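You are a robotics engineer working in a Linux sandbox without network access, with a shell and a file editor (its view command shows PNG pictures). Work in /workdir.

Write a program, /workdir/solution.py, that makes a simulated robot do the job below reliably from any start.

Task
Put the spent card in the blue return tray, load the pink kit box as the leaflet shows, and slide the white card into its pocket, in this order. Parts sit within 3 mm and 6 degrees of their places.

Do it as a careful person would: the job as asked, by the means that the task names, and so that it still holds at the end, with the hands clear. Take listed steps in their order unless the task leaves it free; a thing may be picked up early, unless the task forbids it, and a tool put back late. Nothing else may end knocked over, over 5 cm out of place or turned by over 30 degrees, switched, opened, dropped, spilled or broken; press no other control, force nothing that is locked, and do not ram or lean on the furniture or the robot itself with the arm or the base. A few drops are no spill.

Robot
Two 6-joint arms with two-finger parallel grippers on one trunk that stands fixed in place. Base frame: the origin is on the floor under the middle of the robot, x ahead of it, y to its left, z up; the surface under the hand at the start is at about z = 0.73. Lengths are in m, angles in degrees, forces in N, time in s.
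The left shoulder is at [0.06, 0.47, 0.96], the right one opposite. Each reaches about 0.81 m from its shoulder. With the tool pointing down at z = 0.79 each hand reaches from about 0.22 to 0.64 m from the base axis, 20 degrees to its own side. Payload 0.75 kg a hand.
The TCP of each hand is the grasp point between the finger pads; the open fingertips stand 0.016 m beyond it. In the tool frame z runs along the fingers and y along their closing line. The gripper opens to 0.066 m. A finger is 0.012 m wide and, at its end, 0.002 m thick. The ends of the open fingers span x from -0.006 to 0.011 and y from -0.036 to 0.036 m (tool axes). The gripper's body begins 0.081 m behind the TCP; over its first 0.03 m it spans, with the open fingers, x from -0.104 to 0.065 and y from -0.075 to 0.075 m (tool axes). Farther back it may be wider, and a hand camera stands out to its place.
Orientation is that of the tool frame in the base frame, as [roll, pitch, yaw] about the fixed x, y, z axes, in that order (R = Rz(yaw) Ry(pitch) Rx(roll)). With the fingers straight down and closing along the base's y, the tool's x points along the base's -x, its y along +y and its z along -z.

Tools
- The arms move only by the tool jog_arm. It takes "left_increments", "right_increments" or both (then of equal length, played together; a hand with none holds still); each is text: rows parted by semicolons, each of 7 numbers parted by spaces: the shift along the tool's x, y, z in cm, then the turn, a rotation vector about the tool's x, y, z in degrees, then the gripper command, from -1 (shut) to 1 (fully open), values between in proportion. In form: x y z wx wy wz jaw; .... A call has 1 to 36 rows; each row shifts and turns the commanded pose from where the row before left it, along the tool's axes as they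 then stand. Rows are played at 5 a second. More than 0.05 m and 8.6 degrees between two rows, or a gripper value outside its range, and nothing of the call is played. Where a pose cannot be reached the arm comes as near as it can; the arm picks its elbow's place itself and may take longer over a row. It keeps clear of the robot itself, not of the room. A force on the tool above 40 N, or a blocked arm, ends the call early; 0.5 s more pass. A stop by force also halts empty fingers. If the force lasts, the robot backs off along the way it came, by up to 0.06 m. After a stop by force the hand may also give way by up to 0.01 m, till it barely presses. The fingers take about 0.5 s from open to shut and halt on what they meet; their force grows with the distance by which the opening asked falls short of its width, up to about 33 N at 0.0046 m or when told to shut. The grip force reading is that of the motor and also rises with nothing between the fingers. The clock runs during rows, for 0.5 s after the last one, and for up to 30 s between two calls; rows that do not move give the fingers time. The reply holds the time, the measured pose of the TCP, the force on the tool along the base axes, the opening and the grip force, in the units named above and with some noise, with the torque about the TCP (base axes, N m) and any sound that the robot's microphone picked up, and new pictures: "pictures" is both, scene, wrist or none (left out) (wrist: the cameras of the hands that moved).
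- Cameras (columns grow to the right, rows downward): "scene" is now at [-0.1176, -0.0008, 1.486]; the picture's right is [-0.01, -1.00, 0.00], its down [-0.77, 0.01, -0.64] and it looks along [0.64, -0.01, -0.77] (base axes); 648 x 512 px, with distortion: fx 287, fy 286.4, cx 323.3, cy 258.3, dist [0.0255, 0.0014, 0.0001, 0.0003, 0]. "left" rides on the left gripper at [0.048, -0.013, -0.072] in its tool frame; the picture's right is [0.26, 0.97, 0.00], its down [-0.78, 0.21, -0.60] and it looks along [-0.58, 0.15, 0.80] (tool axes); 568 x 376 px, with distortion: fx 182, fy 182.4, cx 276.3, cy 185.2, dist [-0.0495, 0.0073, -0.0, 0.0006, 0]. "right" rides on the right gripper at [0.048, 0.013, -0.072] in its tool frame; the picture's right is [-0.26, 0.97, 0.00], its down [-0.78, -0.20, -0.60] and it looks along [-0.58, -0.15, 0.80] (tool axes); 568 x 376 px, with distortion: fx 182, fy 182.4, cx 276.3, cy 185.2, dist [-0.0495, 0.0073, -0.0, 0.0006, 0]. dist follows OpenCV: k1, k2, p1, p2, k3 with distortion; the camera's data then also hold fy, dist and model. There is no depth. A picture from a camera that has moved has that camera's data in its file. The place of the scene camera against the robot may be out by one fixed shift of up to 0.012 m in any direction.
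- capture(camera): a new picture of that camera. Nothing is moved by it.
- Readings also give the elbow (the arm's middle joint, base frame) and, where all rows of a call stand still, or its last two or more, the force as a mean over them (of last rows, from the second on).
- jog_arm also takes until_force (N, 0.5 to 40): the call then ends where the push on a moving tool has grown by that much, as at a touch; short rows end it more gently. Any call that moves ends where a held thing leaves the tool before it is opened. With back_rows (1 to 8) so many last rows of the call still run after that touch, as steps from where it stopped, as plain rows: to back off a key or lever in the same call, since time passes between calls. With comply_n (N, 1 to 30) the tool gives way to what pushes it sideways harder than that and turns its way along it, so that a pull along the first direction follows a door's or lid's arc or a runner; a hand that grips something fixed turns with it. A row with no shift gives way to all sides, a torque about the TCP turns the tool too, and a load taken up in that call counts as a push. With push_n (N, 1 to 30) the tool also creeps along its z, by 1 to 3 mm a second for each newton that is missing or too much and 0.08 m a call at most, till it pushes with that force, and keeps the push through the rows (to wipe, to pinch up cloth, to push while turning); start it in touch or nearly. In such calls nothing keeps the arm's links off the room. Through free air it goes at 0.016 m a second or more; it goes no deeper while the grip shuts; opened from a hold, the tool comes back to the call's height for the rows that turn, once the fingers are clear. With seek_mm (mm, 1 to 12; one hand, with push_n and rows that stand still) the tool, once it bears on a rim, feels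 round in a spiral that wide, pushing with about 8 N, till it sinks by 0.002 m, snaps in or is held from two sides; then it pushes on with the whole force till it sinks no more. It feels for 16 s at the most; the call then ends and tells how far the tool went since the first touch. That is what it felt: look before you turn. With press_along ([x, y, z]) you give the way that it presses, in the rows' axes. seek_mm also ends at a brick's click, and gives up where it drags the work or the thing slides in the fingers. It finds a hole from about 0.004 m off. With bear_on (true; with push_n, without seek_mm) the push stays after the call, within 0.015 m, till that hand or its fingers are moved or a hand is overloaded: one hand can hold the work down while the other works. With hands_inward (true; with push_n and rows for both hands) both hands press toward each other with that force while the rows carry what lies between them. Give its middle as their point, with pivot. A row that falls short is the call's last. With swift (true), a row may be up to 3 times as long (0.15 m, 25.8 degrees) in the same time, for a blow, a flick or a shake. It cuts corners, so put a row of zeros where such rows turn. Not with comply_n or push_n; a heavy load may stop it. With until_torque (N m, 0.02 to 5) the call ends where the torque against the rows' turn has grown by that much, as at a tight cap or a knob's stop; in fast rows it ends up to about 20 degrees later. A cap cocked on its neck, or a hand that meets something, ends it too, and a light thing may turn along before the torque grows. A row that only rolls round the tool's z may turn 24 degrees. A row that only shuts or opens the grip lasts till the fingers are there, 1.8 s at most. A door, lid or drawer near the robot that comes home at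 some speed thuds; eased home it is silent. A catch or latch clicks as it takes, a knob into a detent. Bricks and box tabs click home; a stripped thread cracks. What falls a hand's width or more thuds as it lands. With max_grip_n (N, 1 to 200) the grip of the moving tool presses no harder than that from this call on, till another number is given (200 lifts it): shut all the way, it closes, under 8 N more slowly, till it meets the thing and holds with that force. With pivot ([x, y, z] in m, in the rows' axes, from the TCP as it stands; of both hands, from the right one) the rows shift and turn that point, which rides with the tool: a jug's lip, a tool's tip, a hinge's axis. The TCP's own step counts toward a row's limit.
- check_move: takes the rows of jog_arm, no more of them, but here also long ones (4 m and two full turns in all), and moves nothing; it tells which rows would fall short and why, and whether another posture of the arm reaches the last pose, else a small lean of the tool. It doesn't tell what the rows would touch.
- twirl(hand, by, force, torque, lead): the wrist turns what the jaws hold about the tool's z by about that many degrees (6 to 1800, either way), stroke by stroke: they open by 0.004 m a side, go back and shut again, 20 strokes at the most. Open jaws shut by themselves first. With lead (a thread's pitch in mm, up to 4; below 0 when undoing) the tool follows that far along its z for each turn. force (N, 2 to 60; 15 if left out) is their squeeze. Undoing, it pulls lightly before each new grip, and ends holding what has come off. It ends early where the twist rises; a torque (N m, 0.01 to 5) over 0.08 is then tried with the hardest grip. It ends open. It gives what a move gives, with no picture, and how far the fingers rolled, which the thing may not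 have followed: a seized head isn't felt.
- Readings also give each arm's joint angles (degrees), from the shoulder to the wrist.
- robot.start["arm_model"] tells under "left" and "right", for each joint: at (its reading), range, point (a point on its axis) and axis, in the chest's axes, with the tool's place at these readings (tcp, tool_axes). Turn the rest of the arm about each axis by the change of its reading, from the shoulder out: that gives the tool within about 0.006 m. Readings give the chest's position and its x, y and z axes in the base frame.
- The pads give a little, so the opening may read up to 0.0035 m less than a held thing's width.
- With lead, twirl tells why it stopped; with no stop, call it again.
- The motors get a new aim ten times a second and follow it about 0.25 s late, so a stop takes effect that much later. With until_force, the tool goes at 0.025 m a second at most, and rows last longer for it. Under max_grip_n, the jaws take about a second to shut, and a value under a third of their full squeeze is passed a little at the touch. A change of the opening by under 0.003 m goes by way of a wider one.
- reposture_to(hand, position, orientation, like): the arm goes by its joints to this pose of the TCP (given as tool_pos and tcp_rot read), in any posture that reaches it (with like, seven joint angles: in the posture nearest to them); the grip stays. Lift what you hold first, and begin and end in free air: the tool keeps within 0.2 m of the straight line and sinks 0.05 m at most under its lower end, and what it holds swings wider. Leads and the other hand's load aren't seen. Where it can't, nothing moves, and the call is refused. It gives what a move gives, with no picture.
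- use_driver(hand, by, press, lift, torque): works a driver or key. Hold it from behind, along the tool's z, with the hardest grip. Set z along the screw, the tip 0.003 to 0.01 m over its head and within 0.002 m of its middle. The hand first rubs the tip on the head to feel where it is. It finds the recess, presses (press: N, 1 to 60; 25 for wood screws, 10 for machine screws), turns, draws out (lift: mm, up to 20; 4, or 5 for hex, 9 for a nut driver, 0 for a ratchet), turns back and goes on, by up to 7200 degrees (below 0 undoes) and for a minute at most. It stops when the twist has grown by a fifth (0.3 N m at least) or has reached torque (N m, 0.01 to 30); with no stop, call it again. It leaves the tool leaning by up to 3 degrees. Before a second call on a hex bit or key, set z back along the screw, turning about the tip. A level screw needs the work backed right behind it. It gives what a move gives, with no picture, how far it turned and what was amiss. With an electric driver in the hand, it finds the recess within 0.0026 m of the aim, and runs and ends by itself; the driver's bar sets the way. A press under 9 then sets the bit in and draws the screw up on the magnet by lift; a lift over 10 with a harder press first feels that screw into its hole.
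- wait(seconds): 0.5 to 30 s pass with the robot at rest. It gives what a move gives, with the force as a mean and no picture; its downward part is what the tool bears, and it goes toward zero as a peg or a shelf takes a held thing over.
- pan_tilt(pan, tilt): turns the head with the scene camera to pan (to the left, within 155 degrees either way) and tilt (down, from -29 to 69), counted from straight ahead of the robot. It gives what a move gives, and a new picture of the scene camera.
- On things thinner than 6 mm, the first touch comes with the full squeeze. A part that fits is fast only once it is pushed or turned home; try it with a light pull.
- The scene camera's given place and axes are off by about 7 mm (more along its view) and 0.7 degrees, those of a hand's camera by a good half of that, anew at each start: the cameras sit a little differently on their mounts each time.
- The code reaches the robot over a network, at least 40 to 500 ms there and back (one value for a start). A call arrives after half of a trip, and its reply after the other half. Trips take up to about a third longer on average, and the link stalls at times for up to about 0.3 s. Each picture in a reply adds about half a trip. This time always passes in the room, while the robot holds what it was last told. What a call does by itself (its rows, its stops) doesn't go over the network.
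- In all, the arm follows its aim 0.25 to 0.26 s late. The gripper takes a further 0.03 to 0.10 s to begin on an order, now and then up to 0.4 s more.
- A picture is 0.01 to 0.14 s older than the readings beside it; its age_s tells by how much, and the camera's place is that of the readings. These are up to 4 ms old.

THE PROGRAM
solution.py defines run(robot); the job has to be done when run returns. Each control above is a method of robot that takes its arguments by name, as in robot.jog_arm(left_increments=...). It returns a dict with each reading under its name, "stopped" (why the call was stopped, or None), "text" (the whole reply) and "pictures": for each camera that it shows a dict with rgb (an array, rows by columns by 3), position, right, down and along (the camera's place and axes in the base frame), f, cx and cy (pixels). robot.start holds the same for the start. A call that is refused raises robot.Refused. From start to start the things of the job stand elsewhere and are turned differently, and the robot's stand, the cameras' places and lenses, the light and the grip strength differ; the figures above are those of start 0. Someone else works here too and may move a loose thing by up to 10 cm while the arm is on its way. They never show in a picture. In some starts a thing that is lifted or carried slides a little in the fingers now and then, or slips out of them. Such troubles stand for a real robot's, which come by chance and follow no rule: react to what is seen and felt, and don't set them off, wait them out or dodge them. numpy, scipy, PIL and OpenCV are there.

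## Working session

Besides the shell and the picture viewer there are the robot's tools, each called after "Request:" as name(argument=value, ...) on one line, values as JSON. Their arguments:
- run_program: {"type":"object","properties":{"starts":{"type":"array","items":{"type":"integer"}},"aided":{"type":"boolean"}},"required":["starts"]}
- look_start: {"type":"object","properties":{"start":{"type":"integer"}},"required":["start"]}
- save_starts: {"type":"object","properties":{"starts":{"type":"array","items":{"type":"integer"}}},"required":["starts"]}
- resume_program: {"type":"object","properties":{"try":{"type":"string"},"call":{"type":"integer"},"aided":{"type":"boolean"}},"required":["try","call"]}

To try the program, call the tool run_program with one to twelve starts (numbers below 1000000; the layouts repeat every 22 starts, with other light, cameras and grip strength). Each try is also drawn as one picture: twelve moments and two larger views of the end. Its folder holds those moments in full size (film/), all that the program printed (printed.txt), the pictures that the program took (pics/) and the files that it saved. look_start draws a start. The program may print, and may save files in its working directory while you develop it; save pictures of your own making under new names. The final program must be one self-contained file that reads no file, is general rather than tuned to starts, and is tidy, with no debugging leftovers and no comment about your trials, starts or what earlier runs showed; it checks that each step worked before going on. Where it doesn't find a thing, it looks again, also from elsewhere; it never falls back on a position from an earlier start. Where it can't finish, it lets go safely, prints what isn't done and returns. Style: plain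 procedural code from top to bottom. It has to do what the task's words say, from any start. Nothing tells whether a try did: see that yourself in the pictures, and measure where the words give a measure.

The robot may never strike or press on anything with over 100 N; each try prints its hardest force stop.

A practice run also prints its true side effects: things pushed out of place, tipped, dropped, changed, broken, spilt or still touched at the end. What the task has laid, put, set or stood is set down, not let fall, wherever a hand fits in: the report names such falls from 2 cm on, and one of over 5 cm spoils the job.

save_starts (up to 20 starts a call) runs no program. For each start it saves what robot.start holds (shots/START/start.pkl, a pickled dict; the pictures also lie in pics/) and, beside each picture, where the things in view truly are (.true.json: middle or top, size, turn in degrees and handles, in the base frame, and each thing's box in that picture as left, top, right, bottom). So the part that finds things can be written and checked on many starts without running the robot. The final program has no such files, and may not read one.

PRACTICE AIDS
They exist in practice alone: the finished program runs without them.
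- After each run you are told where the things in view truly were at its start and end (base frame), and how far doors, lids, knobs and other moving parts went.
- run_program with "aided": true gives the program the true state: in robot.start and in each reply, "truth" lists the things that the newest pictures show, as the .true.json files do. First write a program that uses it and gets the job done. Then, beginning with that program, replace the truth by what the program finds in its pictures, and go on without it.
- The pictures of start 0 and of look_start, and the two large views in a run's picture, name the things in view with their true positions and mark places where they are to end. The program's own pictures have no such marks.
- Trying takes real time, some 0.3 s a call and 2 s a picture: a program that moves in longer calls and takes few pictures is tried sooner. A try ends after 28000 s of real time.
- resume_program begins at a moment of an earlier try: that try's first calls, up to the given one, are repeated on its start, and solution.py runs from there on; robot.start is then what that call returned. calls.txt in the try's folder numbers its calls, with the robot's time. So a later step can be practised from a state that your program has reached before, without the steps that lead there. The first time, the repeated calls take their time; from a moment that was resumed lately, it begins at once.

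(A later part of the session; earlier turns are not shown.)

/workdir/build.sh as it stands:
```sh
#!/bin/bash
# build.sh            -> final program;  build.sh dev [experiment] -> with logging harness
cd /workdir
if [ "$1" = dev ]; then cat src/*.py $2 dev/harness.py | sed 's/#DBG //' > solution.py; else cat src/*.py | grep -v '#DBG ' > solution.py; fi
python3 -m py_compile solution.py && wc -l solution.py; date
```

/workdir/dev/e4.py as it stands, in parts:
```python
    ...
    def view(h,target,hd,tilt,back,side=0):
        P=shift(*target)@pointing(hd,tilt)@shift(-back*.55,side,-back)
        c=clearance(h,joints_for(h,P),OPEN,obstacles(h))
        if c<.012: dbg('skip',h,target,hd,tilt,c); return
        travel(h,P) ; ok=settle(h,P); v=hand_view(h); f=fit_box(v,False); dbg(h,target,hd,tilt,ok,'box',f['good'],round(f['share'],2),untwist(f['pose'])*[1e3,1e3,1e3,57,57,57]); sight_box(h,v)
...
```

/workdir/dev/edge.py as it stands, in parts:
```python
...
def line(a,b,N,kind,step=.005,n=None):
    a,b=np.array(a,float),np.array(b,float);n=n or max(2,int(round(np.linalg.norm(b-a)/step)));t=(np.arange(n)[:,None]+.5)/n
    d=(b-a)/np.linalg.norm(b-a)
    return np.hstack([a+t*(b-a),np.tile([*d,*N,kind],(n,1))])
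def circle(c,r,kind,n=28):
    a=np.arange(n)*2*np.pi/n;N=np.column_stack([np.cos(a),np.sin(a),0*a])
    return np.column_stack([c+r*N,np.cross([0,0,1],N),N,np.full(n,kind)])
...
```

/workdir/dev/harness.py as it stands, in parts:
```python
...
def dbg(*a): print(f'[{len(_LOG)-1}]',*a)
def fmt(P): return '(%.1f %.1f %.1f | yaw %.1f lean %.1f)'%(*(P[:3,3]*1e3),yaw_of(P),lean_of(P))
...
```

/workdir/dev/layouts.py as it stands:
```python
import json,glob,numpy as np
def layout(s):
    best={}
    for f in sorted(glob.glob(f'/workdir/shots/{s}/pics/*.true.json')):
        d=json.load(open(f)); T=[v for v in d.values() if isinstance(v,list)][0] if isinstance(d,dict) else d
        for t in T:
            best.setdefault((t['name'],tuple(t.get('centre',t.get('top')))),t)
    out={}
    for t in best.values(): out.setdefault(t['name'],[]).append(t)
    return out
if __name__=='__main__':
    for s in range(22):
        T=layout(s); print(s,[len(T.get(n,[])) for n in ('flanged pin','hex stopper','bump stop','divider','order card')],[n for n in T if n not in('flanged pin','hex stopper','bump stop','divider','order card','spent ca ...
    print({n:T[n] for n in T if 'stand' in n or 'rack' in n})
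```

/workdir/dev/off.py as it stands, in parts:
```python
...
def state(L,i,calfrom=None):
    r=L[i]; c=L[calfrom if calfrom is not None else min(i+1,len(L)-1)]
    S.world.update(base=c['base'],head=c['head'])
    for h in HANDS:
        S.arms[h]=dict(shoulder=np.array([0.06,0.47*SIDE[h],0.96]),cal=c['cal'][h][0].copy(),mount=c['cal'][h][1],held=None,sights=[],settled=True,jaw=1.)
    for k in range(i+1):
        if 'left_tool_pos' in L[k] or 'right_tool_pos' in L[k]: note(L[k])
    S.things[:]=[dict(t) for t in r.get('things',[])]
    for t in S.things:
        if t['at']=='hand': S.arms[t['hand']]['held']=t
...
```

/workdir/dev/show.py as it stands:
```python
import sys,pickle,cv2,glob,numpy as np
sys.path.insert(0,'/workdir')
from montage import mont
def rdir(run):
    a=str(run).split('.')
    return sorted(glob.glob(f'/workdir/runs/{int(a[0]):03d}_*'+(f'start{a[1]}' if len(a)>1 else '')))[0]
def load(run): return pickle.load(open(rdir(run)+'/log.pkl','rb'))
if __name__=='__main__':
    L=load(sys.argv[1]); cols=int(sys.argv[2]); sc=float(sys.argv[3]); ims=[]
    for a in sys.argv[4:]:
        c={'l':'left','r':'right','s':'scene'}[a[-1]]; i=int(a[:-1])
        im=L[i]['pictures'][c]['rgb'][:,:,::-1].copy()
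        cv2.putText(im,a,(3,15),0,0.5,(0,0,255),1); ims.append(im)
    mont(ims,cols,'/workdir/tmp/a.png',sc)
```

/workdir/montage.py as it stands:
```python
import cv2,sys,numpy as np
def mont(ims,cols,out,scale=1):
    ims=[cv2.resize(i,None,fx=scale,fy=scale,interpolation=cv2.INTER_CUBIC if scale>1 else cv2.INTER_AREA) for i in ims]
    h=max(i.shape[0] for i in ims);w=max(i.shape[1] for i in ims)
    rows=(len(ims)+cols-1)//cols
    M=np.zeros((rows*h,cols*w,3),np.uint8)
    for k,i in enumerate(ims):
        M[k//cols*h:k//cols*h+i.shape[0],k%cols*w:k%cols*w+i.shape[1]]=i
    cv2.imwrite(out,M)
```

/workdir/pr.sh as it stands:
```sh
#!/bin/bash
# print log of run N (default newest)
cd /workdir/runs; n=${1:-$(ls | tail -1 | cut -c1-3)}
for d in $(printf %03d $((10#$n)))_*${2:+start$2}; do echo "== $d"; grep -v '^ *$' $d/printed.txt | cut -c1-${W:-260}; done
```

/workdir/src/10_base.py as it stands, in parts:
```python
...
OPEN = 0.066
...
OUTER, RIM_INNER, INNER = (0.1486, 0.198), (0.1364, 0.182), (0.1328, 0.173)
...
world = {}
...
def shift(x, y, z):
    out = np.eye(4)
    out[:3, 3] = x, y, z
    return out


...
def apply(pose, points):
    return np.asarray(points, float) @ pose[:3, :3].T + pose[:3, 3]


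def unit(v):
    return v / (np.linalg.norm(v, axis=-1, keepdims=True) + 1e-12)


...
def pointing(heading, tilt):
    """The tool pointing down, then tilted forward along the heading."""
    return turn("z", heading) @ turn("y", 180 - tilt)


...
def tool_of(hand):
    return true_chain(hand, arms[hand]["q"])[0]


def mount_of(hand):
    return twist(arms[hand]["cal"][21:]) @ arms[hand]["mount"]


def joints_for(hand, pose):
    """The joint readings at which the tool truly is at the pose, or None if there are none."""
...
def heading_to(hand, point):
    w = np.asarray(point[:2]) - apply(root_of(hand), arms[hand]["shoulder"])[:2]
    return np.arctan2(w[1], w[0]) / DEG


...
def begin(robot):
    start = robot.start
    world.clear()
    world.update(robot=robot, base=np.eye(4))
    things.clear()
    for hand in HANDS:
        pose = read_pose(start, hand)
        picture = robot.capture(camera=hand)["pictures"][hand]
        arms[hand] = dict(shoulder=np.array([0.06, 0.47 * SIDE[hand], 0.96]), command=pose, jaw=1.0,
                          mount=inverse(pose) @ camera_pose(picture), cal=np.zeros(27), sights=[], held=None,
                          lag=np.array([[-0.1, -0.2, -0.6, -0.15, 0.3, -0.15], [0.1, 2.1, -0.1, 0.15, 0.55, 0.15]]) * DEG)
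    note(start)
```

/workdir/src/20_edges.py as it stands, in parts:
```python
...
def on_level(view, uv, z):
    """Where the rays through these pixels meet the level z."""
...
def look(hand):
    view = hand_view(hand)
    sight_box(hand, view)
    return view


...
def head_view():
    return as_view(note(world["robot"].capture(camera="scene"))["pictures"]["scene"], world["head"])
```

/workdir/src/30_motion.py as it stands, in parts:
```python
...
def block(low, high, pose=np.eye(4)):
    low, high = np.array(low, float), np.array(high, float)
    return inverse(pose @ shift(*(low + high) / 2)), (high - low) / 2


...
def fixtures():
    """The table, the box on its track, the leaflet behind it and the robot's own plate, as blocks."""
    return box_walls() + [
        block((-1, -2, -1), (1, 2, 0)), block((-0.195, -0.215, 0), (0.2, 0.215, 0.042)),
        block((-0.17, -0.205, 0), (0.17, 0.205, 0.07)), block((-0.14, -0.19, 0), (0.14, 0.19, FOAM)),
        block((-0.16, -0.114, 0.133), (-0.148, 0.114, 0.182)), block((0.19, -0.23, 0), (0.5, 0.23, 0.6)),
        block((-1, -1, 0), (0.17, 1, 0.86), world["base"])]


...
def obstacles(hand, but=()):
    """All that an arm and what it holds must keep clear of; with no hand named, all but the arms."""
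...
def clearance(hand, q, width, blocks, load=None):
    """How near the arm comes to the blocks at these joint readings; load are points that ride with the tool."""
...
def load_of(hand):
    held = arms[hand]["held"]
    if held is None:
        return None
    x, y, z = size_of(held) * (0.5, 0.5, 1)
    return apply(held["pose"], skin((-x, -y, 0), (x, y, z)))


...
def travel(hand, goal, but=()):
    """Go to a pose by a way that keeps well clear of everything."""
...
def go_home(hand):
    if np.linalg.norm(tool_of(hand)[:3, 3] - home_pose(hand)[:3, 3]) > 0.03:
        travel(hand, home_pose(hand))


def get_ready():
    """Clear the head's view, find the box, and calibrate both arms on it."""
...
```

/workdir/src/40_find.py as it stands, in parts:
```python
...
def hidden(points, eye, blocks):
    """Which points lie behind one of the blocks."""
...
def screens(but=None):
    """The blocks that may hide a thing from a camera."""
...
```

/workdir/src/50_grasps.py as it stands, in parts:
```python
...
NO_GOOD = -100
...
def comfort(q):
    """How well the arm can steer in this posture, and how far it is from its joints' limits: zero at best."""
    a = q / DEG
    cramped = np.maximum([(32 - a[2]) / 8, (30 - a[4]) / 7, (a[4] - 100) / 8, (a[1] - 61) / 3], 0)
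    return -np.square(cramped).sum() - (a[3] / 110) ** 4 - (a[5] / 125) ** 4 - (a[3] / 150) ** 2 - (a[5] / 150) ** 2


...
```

View /workdir/runs/011_start4/film.png

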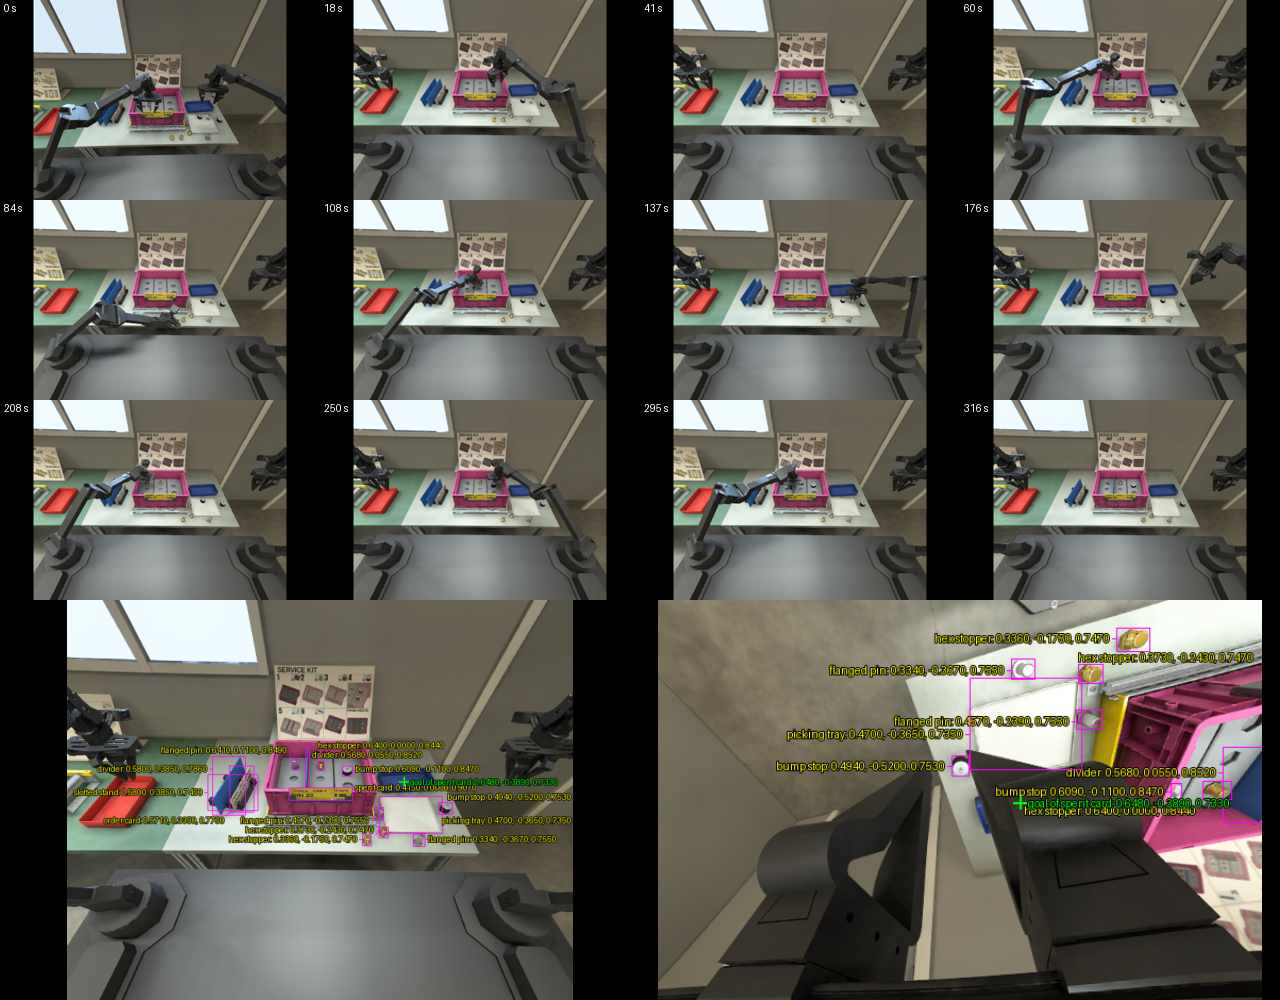

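```bash
cd /workdir && cat > dev/plot.py <<'E'
import sys; sys.path.insert(0,'/workdir/dev'); sys.path.insert(0,'/workdir')
from layouts import layout
import numpy as np,cv2
from montage import mont
ims=[]
for s in range(22):
    T=layout(s); im=np.full((230,400,3),255,np.uint8); k=300
    P=lambda x,y:(int(200-y*k),int(225-(x-.15)*k))
    def rect(c,sz,yaw,col):
        R=np.array([[np.cos(np.radians(yaw)),-np.sin(np.radians(yaw))],[np.sin(np.radians(yaw)),np.cos(np.radians(yaw))]])
        pts=[P(*(np.array(c[:2])+R@np.array([a*sz[0]/2,b*sz[1]/2]))) for a,b in((1,1),(1,-1),(-1,-1),(-1,1))]
        cv2.polylines(im,[np.array(pts)],True,col,1)
    for n,L in T.items():
        for t in L:
            if 'centre' not in t: continue
            col={'flanged pin':(128,128,128),'hex stopper':(0,180,220),'bump stop':(0,0,0),'divider':(200,80,0),'return tray':(255,0,0),'kit box':(180,0,220)}.get(n,(0,160,0))
            if n in('flanged pin','hex stopper','bump stop'): cv2.circle(im,P(*t['centre'][:2]),int(t['size'][0]/2*k+.5),col,-1)
            else: rect(t['centre'],t['size'],t['yaw'],col)
    cv2.line(im,P(.17,.6),P(.17,-.6),(0,0,0),1)
    cv2.putText(im,str(s),(3,15),0,.5,(0,0,255),1); ims.append(im)
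    if s==0: print({n:L[0] for n,L in T.items() if n not in('flanged pin','hex stopper','bump stop','divider')})
mont(ims,4,'/workdir/tmp/a.png')
E
python3 dev/plot.py
```

```text
{'spent card': {'name': 'spent card', 'centre': [0.418, 0.0, 0.907], 'size': [0.21, 0.001, 0.074], 'yaw': -90.0, 'tilt': 2, 'foot_top_z': [0.87, 0.944], 'box': [88, 130, 273, 199]}, 'blue return tray': {'name': 'blue return tray', 'top': [0.713, -0.406, 0.733], 'size': [0.223, 0.098], 'yaw': -120.0}, 'order card': {'name': 'order card', 'centre': [0.474, 0.329, 0.775], 'size': [0.21, 0.001, 0.074], 'yaw': -4.0, 'tilt': 1, 'foot_top_z': [0.738, 0.812], 'box': [362, 137, 412, 188]}, 'kit box': {'name': 'kit box', 'centre': [0.564, 0.0, 0.844], 'size': [0.396, 0.308, 0.148], 'yaw': -90.0, 'tilt': 0, 'foot_top_z': [0.77, 0.917], 'box': [3, 96, 334, 294]}, 'picking tray': {'name': 'picking tray', 'centre': [0.47, -0.365, 0.735], 'size': [0.215, 0.185, 0.01], 'yaw': -90.0, 'tilt': 0, 'foot_top_z': [0.73, 0.74], 'box': [-17, 28, 91, 128]}, 'slotted stand': {'name': 'slotted stand', 'centre': [0.478, 0.379, 0.745], 'size': [0.15, 0.17, 0.03], 'yaw': -94.0, 'tilt': 0, 'foot_top_z': [0.73, 0.76], 'box': [353, 141, 388, 175]}}
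```

View /workdir/tmp/a.png

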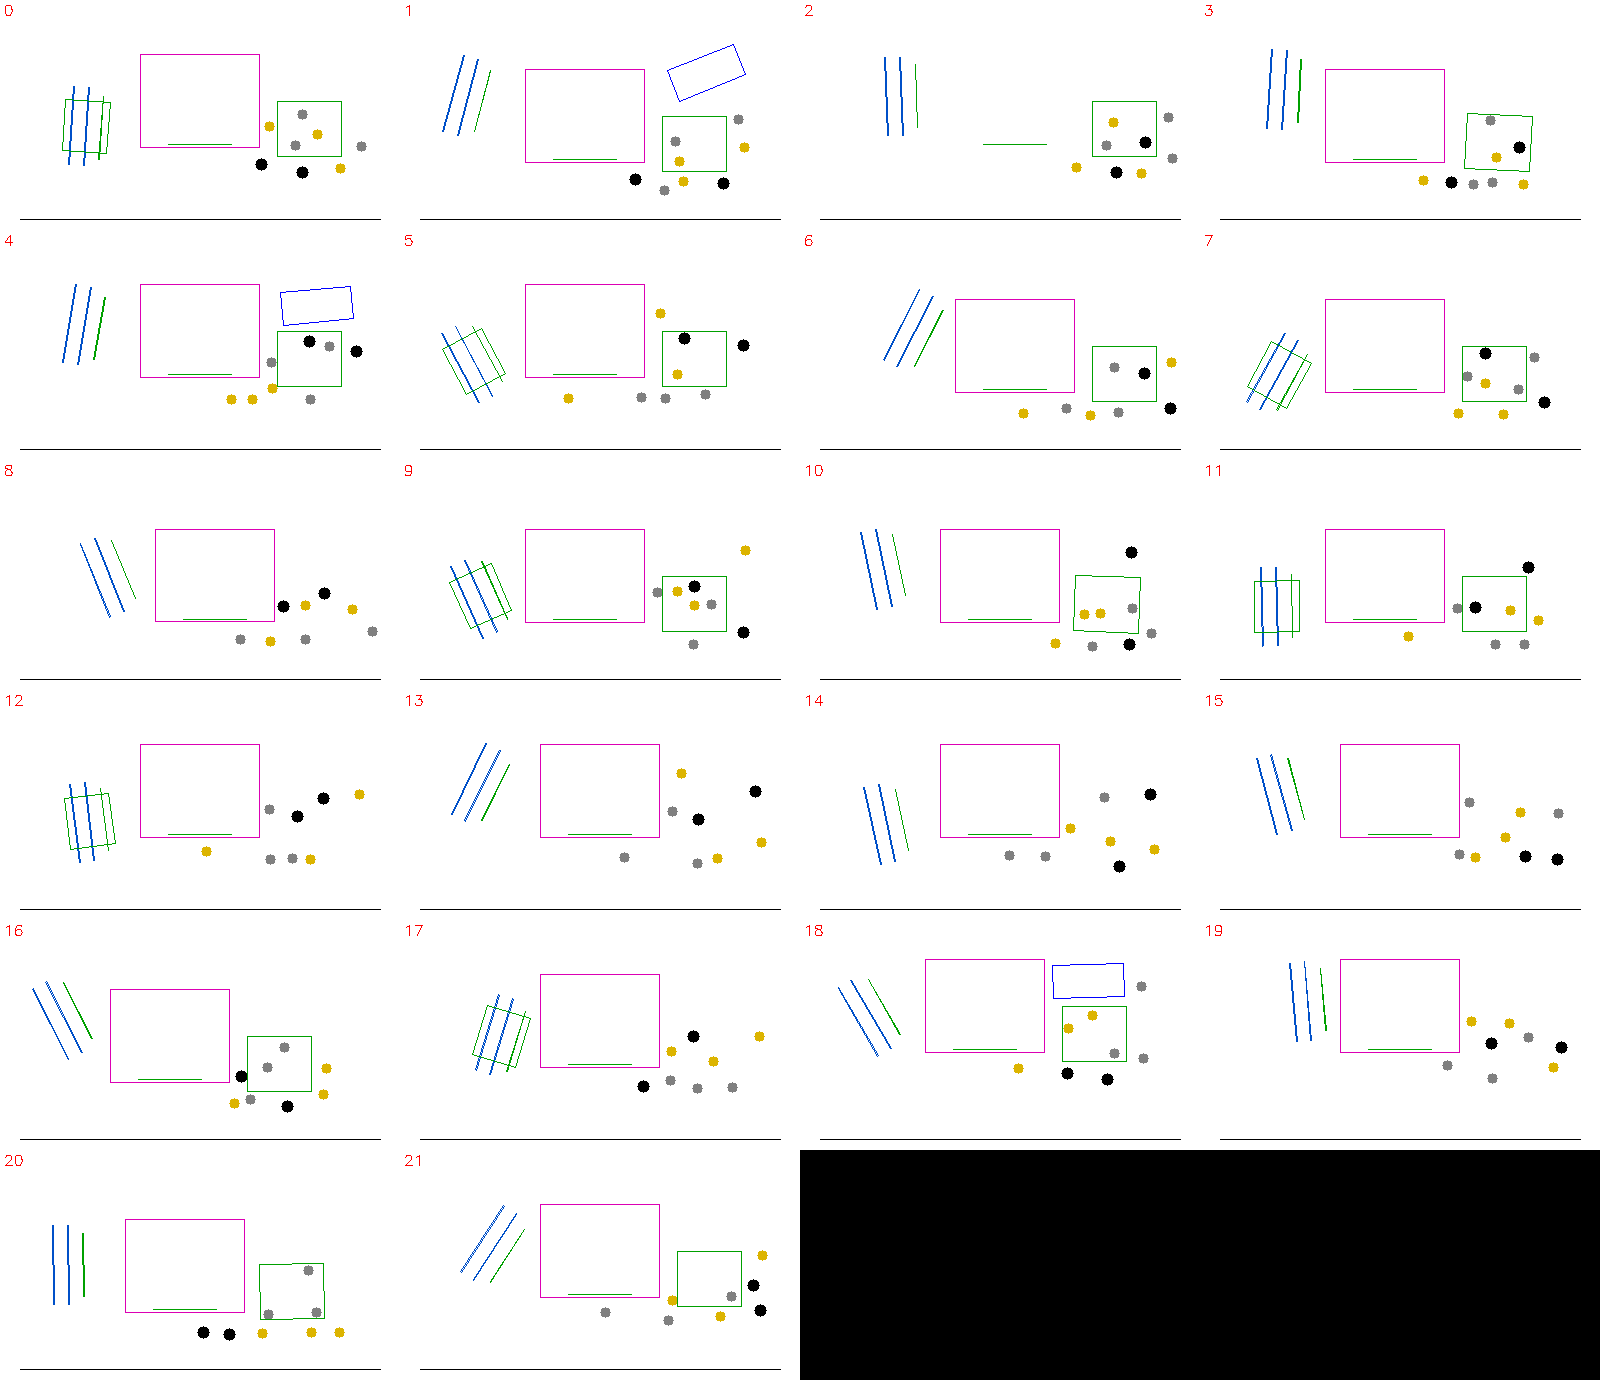

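```bash
cd /workdir && python3 - <<'E'
import re
p='src/30_motion.py'; s=open(p).read()
s=s.replace("block((-1, -2, -1), (1, 2, 0)), block((-0.195","block((-1, -2, -1), (1, 2, world[\"unseen\"])), block((-0.195")
s=s.replace('''"""The table, the box on its track, the leaflet behind it and the robot's own plate, as blocks."""''','''"""The table with what may stand on it unseen, the box on its track, the leaflet and the robot's own plate."""''')
open(p,'w').write(s)
p='src/10_base.py'; s=open(p).read()
s=s.replace("world.update(robot=robot, base=np.eye(4))","world.update(robot=robot, base=np.eye(4), unseen=0.105)")
open(p,'w').write(s)
p='dev/off.py'; s=open(p).read()
s=s.replace("S.world.update(base=c['base'],head=c['head'])","S.world.update(base=c['base'],head=c['head'],unseen=0)")
open(p,'w').write(s)
E
cat > src/55_survey.py <<'E'
# ---------------------------------------------------------------- surveying

def viewpoint(hand, target, reach, swing=0, lean=0):
    """A tool pose from which the hand's camera has the point in clear view, beside the fingers."""
    blocks, screen, best = obstacles(hand), screens(), (NO_GOOD, None)
    for far, aside, tilt in itertools.product((0, 0.04, 0.08, 0.13), range(-75, 76, 25), (-30, -15, 0, 15, 30, 45)):
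        ray = apply(mount_of(hand), (reach + far) * unit(np.array([0, -0.42, 1])))
        pose = shift(*target) @ pointing(heading_to(hand, target) + aside, tilt) @ shift(*-ray)
        q = joints_for(hand, pose)
        if q is None:
            continue
        merit = comfort(q) - 25 * far - ((aside - swing) / 35) ** 2 - ((tilt - lean) / 25) ** 2
        if merit > best[0] and clearance(hand, q, OPEN, blocks, load_of(hand)) > 0.025:
            merit -= 10 * hidden(np.array([target]) + [0, 0, 0.01], (pose @ mount_of(hand))[:3, 3], screen)[0]
            best = max(best, (merit, pose), key=lambda b: b[0])
    return best[1]


def look_at(hand, target, reach=0.22, swing=0, lean=0):
    pose = viewpoint(hand, target, reach, swing, lean)
    if pose is None:
        return []
    travel(hand, pose)
    return [look(hand)]


def blue_spots(view):
    """The middles of the large blue patches that the head sees on the table."""
    red, green, blue = view["image"].transpose(2, 0, 1)
    mask = (blue - red > 0.55 * (view["image"].mean(2) + 12)) & (blue > green)
    rows, columns = np.nonzero(mask)
    points = on_level(view, np.column_stack([columns, rows]), 0.04)
    return points[(np.abs(points[:, 0]) < 0.35) & (np.abs(points[:, 1]) < 0.8) & (np.abs(points[:, 1]) > OUTER[1])]
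E
cat > dev/e7.py <<'E'
def run(robot):
    begin(robot); get_ready()
    head=head_view(); P=blue_spots(head)
    for x,y in ((0.33,-0.48),(0.48,-0.5),(0.65,-0.45),(0.6,-0.3),(0.45,-0.3),(0.3,-0.26),(0.3,-0.05)):
        t=apply(world['base'],(x,y,0.75))
        if x>.4: t[1]=min(t[1],-.29)
        else: t[0]=min(t[0],-.235) if t[1]>-.28 else t[0]
        look_at('right',t,.22); dbg(x,y,fmt(tool_of('right')),world['res'])
    go_home('right')
    t=np.median(P[P[:,1]>0],0); dbg(t,(P[:,1]>0).sum(),np.median(P[P[:,1]<0],0),(P[:,1]<0).sum())
    for sw in (-35,35):
        look_at('left',t,.28,sw); dbg(fmt(tool_of('left')),world['res'])
    look_at('left',(-.24,.08,.02),.22); dbg(fmt(tool_of('left')),world['res'])
    look_at('left',(-.153,0,.18),.2,0,30); dbg(fmt(tool_of('left')),world['res'])
E
./build.sh dev dev/e7.py
```

```text
1307 solution.py
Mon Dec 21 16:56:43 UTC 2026
```

Request:
run_program(starts=[1,5,9,16,18,19], aided=true)

```text
start 1: the program ran to its end; ended at 129 s after 55 calls; force stops 0; side effects: none; picture: runs/012_start1/film.png
truly, at the start (base frame, m): spent card middle [0.368, 0.05, 0.907], turned -90.0 degrees; blue return tray top [0.657, -0.355, 0.733], turned -68.0 degrees; divider middle [0.588, 0.488, 0.786], turned -105.0 degrees; divider middle [0.575, 0.44, 0.786], turned -105.0 degrees; flanged pin middle [0.428, -0.252, 0.759], turned -105.0 degrees; flanged pin middle [0.501, -0.46, 0.755], turned -17.0 degrees; flanged pin middle [0.265, -0.214, 0.755], turned -135.0 degrees; hex stopper middle [0.294, -0.277, 0.747], turned 42.0 degrees; hex stopper middle [0.407, -0.482, 0.747], turned 119.0 degrees; hex stopper middle [0.361, -0.265, 0.751], turned 126.0 degrees; bump stop middle [0.302,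 -0.118, 0.753], turned -41.0 degrees; bump stop middle [0.29, -0.41, 0.753], turned -39.0 degrees; order card middle [0.562, 0.391, 0.775], turned -15.0 degrees; picking tray middle [0.42, -0.315, 0.735], turned -90.0 degrees; kit box middle [0.514, 0.05, 0.844], turned -90.0 degrees; return tray middle [0.657, -0.355, 0.752], turned -68.0 degrees
truly, at the end (base frame, m): spent card middle [0.368, 0.05, 0.907], turned -90.0 degrees; blue return tray top [0.657, -0.355, 0.733], turned -68.0 degrees; divider middle [0.588, 0.488, 0.786], turned -105.0 degrees; divider middle [0.575, 0.44, 0.786], turned -105.0 degrees; flanged pin middle [0.428, -0.252, 0.759], turned -105.0 degrees; flanged pin middle [0.501, -0.46, 0.755], turned -17.0 degrees; flanged pin middle [0.265, -0.214, 0.755], turned -135.0 degrees; hex stopper middle [0.294, -0.277, 0.747], turned 42.0 degrees; hex stopper middle [0.407, -0.482, 0.747], turned 119.0 degrees; hex stopper middle [0.361, -0.265, 0.751], turned 126.0 degrees; bump stop middle [0.302, -0.118, 0.753], turned -41.0 degrees; bump stop middle [0.29, -0.41, 0.753], turned -39.0 degrees; order card middle [0.562, 0.391, 0.775], turned -15.0 degrees; kit box middle [0.514, 0.05, 0.844], turned -90.0 degrees; picking tray middle [0.42, -0.315, 0.735], turned -90.0 degrees

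start 5: the program ran to its end; ended at 133 s after 55 calls; force stops 0; side effects: none; picture: runs/012_start5/film.png
truly, at the start (base frame, m): spent card middle [0.418, 0.05, 0.907], turned -90.0 degrees; blue return tray top [0.678, -0.361, 0.733], turned -88.0 degrees; divider middle [0.44, 0.464, 0.786], turned -62.0 degrees; divider middle [0.463, 0.42, 0.786], turned -62.0 degrees; flanged pin middle [0.342, -0.138, 0.755], turned -173.0 degrees; flanged pin middle [0.351, -0.353, 0.755], turned -168.0 degrees; flanged pin middle [0.34, -0.218, 0.755], turned -136.0 degrees; hex stopper middle [0.34, 0.104, 0.747], turned -6.0 degrees; hex stopper middle [0.419, -0.257, 0.751], turned 110.0 degrees; hex stopper middle [0.622, -0.201, 0.747], turned 85.0 degrees; bump stop middle [0.54, -0.281, 0.757], turned -73.0 degrees; bump stop middle [0.515, -0.479, 0.753], turned 15.0 degrees; order card middle [0.487, 0.375, 0.775], turned 28.0 degrees; kit box middle [0.564, 0.05, 0.844], turned -90.0 degrees; slotted stand middle [0.463, 0.42, 0.745], turned -62.0 degrees; picking tray middle [0.47, -0.315, 0.735], turned -90.0 degrees
truly, at the end (base frame, m): spent card middle [0.418, 0.05, 0.907], turned -90.0 degrees; blue return tray top [0.678, -0.361, 0.733], turned -88.0 degrees; divider middle [0.44, 0.464, 0.786], turned -62.0 degrees; divider middle [0.463, 0.42, 0.786], turned -62.0 degrees; flanged pin middle [0.342, -0.138, 0.755], turned -173.0 degrees; flanged pin middle [0.351, -0.353, 0.755], turned -168.0 degrees; flanged pin middle [0.34, -0.218, 0.755], turned -136.0 degrees; hex stopper middle [0.34, 0.104, 0.747], turned -6.0 degrees; hex stopper middle [0.419, -0.257, 0.751], turned 110.0 degrees; hex stopper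 middle [0.622, -0.201, 0.747], turned 85.0 degrees; bump stop middle [0.54, -0.281, 0.757], turned -73.0 degrees; bump stop middle [0.515, -0.479, 0.753], turned 15.0 degrees; order card middle [0.487, 0.375, 0.775], turned 28.0 degrees; kit box middle [0.564, 0.05, 0.844], turned -90.0 degrees; picking tray middle [0.47, -0.315, 0.735], turned -90.0 degrees; slotted stand middle [0.463, 0.42, 0.745], turned -62.0 degrees

start 9: the program ran to its end; ended at 127 s after 55 calls; force stops 0; side effects: none; picture: runs/012_start9/film.png
truly, at the start (base frame, m): spent card middle [0.368, 0.05, 0.907], turned -90.0 degrees; blue return tray top [0.616, -0.315, 0.733], turned -101.0 degrees; divider middle [0.425, 0.443, 0.786], turned -66.0 degrees; divider middle [0.446, 0.397, 0.786], turned -66.0 degrees; flanged pin middle [0.458, -0.192, 0.755], turned -25.0 degrees; flanged pin middle [0.417, -0.372, 0.759], turned -7.0 degrees; flanged pin middle [0.284, -0.311, 0.755], turned 161.0 degrees; hex stopper middle [0.415, -0.315, 0.751], turned -32.0 degrees; hex stopper middle [0.461, -0.259, 0.751], turned -89.0 degrees; hex stopper middle [0.6, -0.484, 0.747], turned -104.0 degrees; bump stop middle [0.478, -0.315, 0.757], turned -79.0 degrees; bump stop middle [0.324, -0.479, 0.753], turned -16.0 degrees; order card middle [0.466, 0.351, 0.775], turned 24.0 degrees; kit box middle [0.514, 0.05, 0.844], turned -90.0 degrees; slotted stand middle [0.446, 0.397, 0.745], turned -66.0 degrees; picking tray middle [0.42, -0.315, 0.735], turned -90.0 degrees
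truly, at the end (base frame, m): spent card middle [0.368, 0.05, 0.907], turned -90.0 degrees; blue return tray top [0.616, -0.315, 0.733], turned -101.0 degrees; divider middle [0.425, 0.443, 0.786], turned -66.0 degrees; divider middle [0.446, 0.397, 0.786], turned -66.0 degrees; flanged pin middle [0.458, -0.192, 0.755], turned -25.0 degrees; flanged pin middle [0.417, -0.372, 0.759], turned -7.0 degrees; flanged pin middle [0.284, -0.311, 0.755], turned 161.0 degrees; hex stopper middle [0.415, -0.315, 0.751], turned -32.0 degrees; hex stopper middle [0.461, -0.259, 0.751], turned -89.0 degrees; hex stopper middle [0.6, -0.484, 0.747], turned -104.0 degrees; bump stop middle [0.478, -0.315, 0.757], turned -79.0 degrees; bump stop middle [0.324, -0.479, 0.753], turned -16.0 degrees; order card middle [0.466, 0.351, 0.775], turned 24.0 degrees; kit box middle [0.514, 0.05, 0.844], turned -90.0 degrees; picking tray middle [0.42, -0.315, 0.735], turned -90.0 degrees; slotted stand middle [0.446, 0.397, 0.745], turned -66.0 degrees

start 16: the program ran to its end; ended at 114 s after 55 calls; force stops 0; side effects: none; picture: runs/012_start16/film.png
truly, at the start (base frame, m): spent card middle [0.368, 0.1, 0.907], turned -90.0 degrees; blue return tray top [0.67, -0.278, 0.733], turned -62.0 degrees; divider middle [0.553, 0.498, 0.786], turned -63.0 degrees; divider middle [0.576, 0.453, 0.786], turned -63.0 degrees; flanged pin middle [0.301, -0.169, 0.755], turned 43.0 degrees; flanged pin middle [0.408, -0.226, 0.759], turned 20.0 degrees; flanged pin middle [0.476, -0.282, 0.759], turned 150.0 degrees; hex stopper middle [0.319, -0.412, 0.747], turned -169.0 degrees; hex stopper middle [0.288, -0.116, 0.747], turned 6.0 degrees; hex stopper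 middle [0.405, -0.421, 0.747], turned -30.0 degrees; bump stop middle [0.378, -0.138, 0.755], turned -108.0 degrees; bump stop middle [0.279, -0.29, 0.753], turned 134.0 degrees; order card middle [0.599, 0.408, 0.775], turned 27.0 degrees; kit box middle [0.514, 0.1, 0.844], turned -90.0 degrees; picking tray middle [0.42, -0.265, 0.735], turned -90.0 degrees
truly, at the end (base frame, m): spent card middle [0.368, 0.1, 0.907], turned -90.0 degrees; blue return tray top [0.67, -0.278, 0.733], turned -62.0 degrees; divider middle [0.553, 0.498, 0.786], turned -63.0 degrees; divider middle [0.576, 0.453, 0.786], turned -63.0 degrees; flanged pin middle [0.301, -0.169, 0.755], turned 43.0 degrees; flanged pin middle [0.408, -0.226, 0.759], turned 20.0 degrees; flanged pin middle [0.476, -0.282, 0.759], turned 150.0 degrees; hex stopper middle [0.319, -0.412, 0.747], turned -169.0 degrees; hex stopper middle [0.288, -0.116, 0.747], turned 6.0 degrees; hex stopper middle [0.405, -0.421, 0.747], turned -30.0 degrees; bump stop middle [0.378, -0.138, 0.755], turned -108.0 degrees; bump stop middle [0.279, -0.29, 0.753], turned 134.0 degrees; order card middle [0.599, 0.408, 0.775], turned 27.0 degrees; kit box middle [0.514, 0.1, 0.844], turned -90.0 degrees; picking tray middle [0.42, -0.265, 0.735], turned -90.0 degrees

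start 18: the program ran to its end; ended at 123 s after 55 calls; force stops 0; side effects: none; picture: runs/012_start18/film.png
truly, at the start (base frame, m): spent card middle [0.468, 0.05, 0.907], turned -90.0 degrees; blue return tray top [0.697, -0.295, 0.733], turned -89.0 degrees; divider middle [0.56, 0.473, 0.786], turned -60.0 degrees; divider middle [0.585, 0.43, 0.786], turned -60.0 degrees; flanged pin middle [0.678, -0.473, 0.755], turned 12.0 degrees; flanged pin middle [0.454, -0.382, 0.759], turned 109.0 degrees; flanged pin middle [0.44, -0.478, 0.755], turned 85.0 degrees; hex stopper middle [0.406, -0.06, 0.747], turned 155.0 degrees; hex stopper middle [0.537, -0.227, 0.751], turned 125.0 degrees; hex stopper middle [0.583, -0.308, 0.751], turned 27.0 degrees; bump stop middle [0.388, -0.225, 0.753], turned 4.0 degrees; bump stop middle [0.368, -0.357, 0.753], turned 88.0 degrees; order card middle [0.61, 0.386, 0.775], turned 30.0 degrees; kit box middle [0.614, 0.05, 0.844], turned -90.0 degrees; picking tray middle [0.52, -0.315, 0.735], turned -90.0 degrees; return tray middle [0.697, -0.295, 0.752], turned -89.0 degrees
truly, at the end (base frame, m): spent card middle [0.468, 0.05, 0.907], turned -90.0 degrees; blue return tray top [0.697, -0.295, 0.733], turned -89.0 degrees; divider middle [0.56, 0.473, 0.786], turned -60.0 degrees; divider middle [0.585, 0.43, 0.786], turned -60.0 degrees; flanged pin middle [0.678, -0.473, 0.755], turned 12.0 degrees; flanged pin middle [0.454, -0.382, 0.759], turned 109.0 degrees; flanged pin middle [0.44, -0.478, 0.755], turned 85.0 degrees; hex stopper middle [0.406, -0.06, 0.747], turned 155.0 degrees; hex stopper middle [0.537, -0.227, 0.751], turned 125.0 degrees; hex stopper middle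 [0.583, -0.308, 0.751], turned 27.0 degrees; bump stop middle [0.388, -0.225, 0.753], turned 4.0 degrees; bump stop middle [0.368, -0.357, 0.753], turned 88.0 degrees; order card middle [0.61, 0.386, 0.775], turned 30.0 degrees; kit box middle [0.614, 0.05, 0.844], turned -90.0 degrees; picking tray middle [0.52, -0.315, 0.735], turned -90.0 degrees

start 19: the program ran to its end; ended at 117 s after 55 calls; force stops 0; side effects: none; picture: runs/012_start19/film.png
truly, at the start (base frame, m): spent card middle [0.468, 0.0, 0.907], turned -90.0 degrees; blue return tray top [0.723, -0.372, 0.733], turned -102.0 degrees; divider middle [0.626, 0.356, 0.786], turned -85.0 degrees; divider middle [0.63, 0.307, 0.786], turned -85.0 degrees; flanged pin middle [0.414, -0.158, 0.755], turned -39.0 degrees; flanged pin middle [0.508, -0.427, 0.759], turned -157.0 degrees; flanged pin middle [0.373, -0.307, 0.755], turned -32.0 degrees; hex stopper middle [0.56, -0.237, 0.747], turned 128.0 degrees; hex stopper middle [0.41, -0.513, 0.747], turned -24.0 degrees; hex stopper middle [0.555, -0.365, 0.751], turned -37.0 degrees; bump stop middle [0.488, -0.305, 0.757], turned 156.0 degrees; bump stop middle [0.476, -0.537, 0.753], turned -4.0 degrees; order card middle [0.635, 0.256, 0.775], turned 5.0 degrees; kit box middle [0.614, 0.0, 0.844], turned -90.0 degrees
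truly, at the end (base frame, m): spent card middle [0.468, 0.0, 0.907], turned -90.0 degrees; blue return tray top [0.723, -0.372, 0.733], turned -102.0 degrees; divider middle [0.626, 0.356, 0.786], turned -85.0 degrees; divider middle [0.63, 0.307, 0.786], turned -85.0 degrees; flanged pin middle [0.414, -0.158, 0.755], turned -39.0 degrees; flanged pin middle [0.508, -0.427, 0.759], turned -157.0 degrees; flanged pin middle [0.373, -0.307, 0.755], turned -32.0 degrees; hex stopper middle [0.56, -0.237, 0.747], turned 128.0 degrees; hex stopper middle [0.41, -0.513, 0.747], turned -24.0 degrees; hex stopper middle [0.555, -0.365, 0.751], turned -37.0 degrees; bump stop middle [0.488, -0.305, 0.757], turned 156.0 degrees; bump stop middle [0.476, -0.537, 0.753], turned -4.0 degrees; order card middle [0.635, 0.256, 0.775], turned 5.0 degrees; kit box middle [0.614, 0.0, 0.844], turned -90.0 degrees; picking tray middle [0.52, -0.365, 0.735], turned -90.0 degrees; slotted stand middle [0.63, 0.307, 0.745], turned -85.0 degrees
```

```bash
cd /workdir && ./pr.sh
```

```text
== 012_start1
[34] 0.33 -0.48 (-198.4 -523.5 165.5 | yaw 177.1 lean 179.5) ('nobox', 0, 0.0)
[36] 0.48 -0.5 (-49.8 -548.9 159.0 | yaw 175.3 lean 179.5) ('nobox', 0, 0.0)
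[38] 0.65 -0.45 (86.3 -502.5 150.2 | yaw -179.0 lean 165.8) ('nobox', 0, 0.0)
[40] 0.6 -0.3 (75.0 -355.6 163.5 | yaw -164.1 lean 179.6) ('nobox', 0, 0.0)
[42] 0.45 -0.3 (-73.4 -356.2 165.7 | yaw -158.1 lean 179.3) ('nobox', 11, 0.85)
[44] 0.3 -0.26 (-223.3 -317.7 164.9 | yaw -140.8 lean 179.4) ('nobox', 13, 0.54)
[46] 0.3 -0.05 (-242.6 -112.4 165.9 | yaw -118.9 lean 179.4) ('nobox', 14, 0.12)
[47] [0.07 0.43 0.04] 2117 [ 0.12 -0.4   0.04] 1689
[49] (43.2 433.3 241.9 | yaw 157.5 lean 179.6) ('nobox', 0, 0.0)
[51] (49.8 417.3 245.4 | yaw -152.7 lean 179.7) ('nobox', 0, 0.0)
[53] (-244.8 86.2 173.3 | yaw 122.5 lean 178.9) ('nobox', 52, 0.33)
[55] (-196.6 52.2 287.4 | yaw 125.9 lean 150.1) (461, 0.84, array([-0.57, -1.07,  1.91]), array([-0.34, -0.63,  0.12]))
cpu 5.883872022 wall 125.68954086303711 calls 56 pics 30
== 012_start16
[34] 0.33 -0.48 (-190.0 -570.6 164.5 | yaw -179.9 lean 179.4) ('nobox', 0, 0.0)
[36] 0.48 -0.5 (-42.9 -591.0 161.4 | yaw 177.8 lean 179.6) ('nobox', 0, 0.0)
[38] 0.65 -0.45 (90.1 -546.4 153.7 | yaw -177.6 lean 165.6) ('nobox', 0, 0.0)
[40] 0.6 -0.3 (79.3 -397.0 163.5 | yaw -162.4 lean 179.4) ('nobox', 0, 0.0)
[42] 0.45 -0.3 (-68.5 -393.6 166.9 | yaw -155.7 lean 179.5) ('nobox', 4, 0.67)
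[44] 0.3 -0.26 (-217.7 -355.2 166.0 | yaw -138.5 lean 179.3) ('nobox', 0, 0.0)
[46] 0.3 -0.05 (-238.9 -149.6 162.7 | yaw -118.4 lean 179.5) ('nobox', 13, 0.14)
[47] [0.04 0.38 0.04] 450 [ 0.13 -0.37  0.04] 1824
[49] (27.0 383.5 234.5 | yaw 156.3 lean 179.5) ('nobox', 0, 0.0)
[51] (30.8 377.5 238.1 | yaw -153.5 lean 179.6) ('nobox', 0, 0.0)
[53] (-256.0 104.4 161.2 | yaw 126.0 lean 163.9) ('nobox', 5, 0.04)
[55] (-184.3 45.8 285.8 | yaw 128.8 lean 150.2) (477, 0.86, array([ 0.54, -0.63,  2.74]), array([ 0.17, -0.42,  0.58]))
cpu 5.953036708 wall 116.93368816375732 calls 56 pics 30
== 012_start18
[34] 0.33 -0.48 (-299.9 -533.0 163.7 | yaw 178.1 lean 178.9) ('nobox', 0, 0.0)
[36] 0.48 -0.5 (-151.6 -553.6 156.7 | yaw 176.1 lean 179.2) ('nobox', 0, 0.0)
[38] 0.65 -0.45 (19.9 -506.9 154.9 | yaw -178.7 lean 179.3) ('nobox', 0, 0.0)
[40] 0.6 -0.3 (-28.8 -357.9 155.0 | yaw -162.4 lean 179.1) ('nobox', 0, 0.0)
[42] 0.45 -0.3 (-178.7 -357.1 161.2 | yaw -155.9 lean 179.8) ('nobox', 0, 0.0)
[44] 0.3 -0.26 (-328.0 -316.1 162.0 | yaw -137.2 lean 179.5) ('nobox', 0, 0.0)
[46] 0.3 -0.05 (-325.2 -107.2 161.5 | yaw -118.7 lean 179.3) ('nobox', 6, 0.13)
[47] [-0.05  0.41  0.04] 96 [ 0.06 -0.35  0.04] 1213
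[49] (-76.6 409.8 233.5 | yaw 154.1 lean 179.6) ('nobox', 9, 1.0)
[51] (-67.7 395.6 235.3 | yaw -156.0 lean 179.8) ('nobox', 0, 0.0)
[53] (-244.6 79.9 164.0 | yaw 133.4 lean 178.9) ('nobox', 50, 0.3)
[55] (-198.2 40.8 281.3 | yaw 134.0 lean 150.2) (394, 0.78, array([-0.68, -0.37,  1.61]), array([-0.55, -0.72,  0.02]))
cpu 5.676691571999999 wall 123.12753319740295 calls 56 pics 30
== 012_start19
[34] 0.33 -0.48 (-291.8 -488.6 157.1 | yaw 177.0 lean 179.5) ('nobox', 0, 0.0)
[36] 0.48 -0.5 (-143.6 -507.7 152.4 | yaw 175.4 lean 179.5) ('nobox', 0, 0.0)
[38] 0.65 -0.45 (28.5 -461.9 152.3 | yaw -179.3 lean 179.5) ('nobox', 0, 0.0)
[40] 0.6 -0.3 (-19.5 -313.5 157.5 | yaw -163.1 lean 179.5) ('nobox', 2, 1.0)
[42] 0.45 -0.3 (-168.2 -314.4 156.8 | yaw -157.1 lean 179.8) ('nobox', 30, 1.0)
[44] 0.3 -0.26 (-315.7 -274.3 157.4 | yaw -139.3 lean 179.6) ('nobox', 0, 0.0)
[46] 0.3 -0.05 (-314.5 -67.0 159.0 | yaw -120.2 lean 179.3) ('nobox', 9, 0.09)
[47] [0.   0.34 0.04] 952 [ 0.08 -0.37  0.04] 1222
[49] (-55.8 375.8 222.3 | yaw 142.3 lean 165.1) ('nobox', 32, 1.0)
[51] (-61.2 320.1 226.0 | yaw -168.1 lean 165.1) ('nobox', 10, 1.0)
[53] (-241.1 81.2 161.8 | yaw 130.0 lean 178.8) ('nobox', 56, 0.33)
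[55] (-193.6 45.2 278.4 | yaw 131.3 lean 150.1) (433, 0.84, array([-0.27, -1.18,  2.07]), array([-0.12, -1.19,  0.66]))
cpu 5.4332400970000005 wall 117.85694861412048 calls 56 pics 30
== 012_start5
[34] 0.33 -0.48 (-254.0 -518.7 167.5 | yaw 179.6 lean 179.6) ('nobox', 0, 0.0)
[36] 0.48 -0.5 (-106.0 -540.8 162.3 | yaw 177.1 lean 179.2) ('nobox', 0, 0.0)
[38] 0.65 -0.45 (66.4 -495.3 163.1 | yaw -178.6 lean 179.2) ('nobox', 0, 0.0)
[40] 0.6 -0.3 (21.1 -347.8 164.6 | yaw -162.4 lean 179.7) ('nobox', 0, 0.0)
[42] 0.45 -0.3 (-132.1 -346.5 165.8 | yaw -155.6 lean 179.8) ('nobox', 27, 0.96)
[44] 0.3 -0.26 (-278.2 -307.0 167.1 | yaw -138.0 lean 179.4) ('nobox', 0, 0.0)
[46] 0.3 -0.05 (-273.1 -100.1 169.3 | yaw -119.6 lean 179.5) ('nobox', 19, 0.2)
[47] [-0.13  0.4   0.04] 461 [ 0.09 -0.41  0.04] 1217
[49] (-138.2 398.6 236.0 | yaw 152.3 lean 179.2) ('nobox', 21, 1.0)
[51] (-136.7 392.1 231.5 | yaw -157.7 lean 179.5) ('nobox', 0, 0.0)
[53] (-259.3 97.9 156.0 | yaw 128.4 lean 164.3) ('nobox', 6, 0.05)
[55] (-187.8 35.9 282.3 | yaw 130.3 lean 150.7) (425, 0.78, array([0.1 , 0.28, 1.87]), array([-0.06, -0.13,  0.3 ]))
cpu 5.554809918 wall 127.97099208831787 calls 56 pics 30
== 012_start9
[34] 0.33 -0.48 (-195.9 -541.9 165.4 | yaw 175.4 lean 179.5) ('nobox', 0, 0.0)
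[36] 0.48 -0.5 (-47.7 -564.4 160.5 | yaw 174.0 lean 179.8) ('nobox', 0, 0.0)
[38] 0.65 -0.45 (123.9 -519.4 162.0 | yaw 179.8 lean 179.4) ('nobox', 0, 0.0)
[40] 0.6 -0.3 (76.4 -369.7 162.0 | yaw -163.9 lean 179.8) ('nobox', 0, 0.0)
[42] 0.45 -0.3 (-71.4 -368.4 163.9 | yaw -157.4 lean 179.8) ('nobox', 6, 1.0)
[44] 0.3 -0.26 (-219.6 -329.6 164.1 | yaw -139.8 lean 179.4) ('nobox', 0, 0.0)
[46] 0.3 -0.05 (-233.3 -122.0 168.4 | yaw -117.7 lean 179.1) ('nobox', 34, 0.18)
[47] [-0.1   0.38  0.04] 865 [ 0.08 -0.37  0.04] 1692
[49] (-117.2 380.2 242.0 | yaw 147.7 lean 179.7) ('nobox', 42, 0.93)
[51] (-115.8 364.3 241.7 | yaw -162.5 lean 179.8) ('nobox', 0, 0.0)
[53] (-243.6 82.1 166.3 | yaw 121.4 lean 179.2) ('nobox', 16, 0.13)
[55] (-192.7 52.6 283.9 | yaw 124.6 lean 150.5) (454, 0.83, array([ 0.35, -0.24,  1.1 ]), array([-0.19, -0.38, -0.06]))
cpu 5.712111728 wall 123.80099892616272 calls 56 pics 30
```

```bash
cd /workdir && python3 dev/show.py 12.16 3 0.9 47s 34r 36r 38r 40r 42r 44r 46r 49l 51l 53l 55l
```

```text
Traceback (most recent call last):
  File "/workdir/dev/show.py", line 12, in <module>
    im=L[i]['pictures'][c]['rgb'][:,:,::-1].copy()
       ~~~~~~~~~~~~~~~~^^^
KeyError: 'scene'
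```

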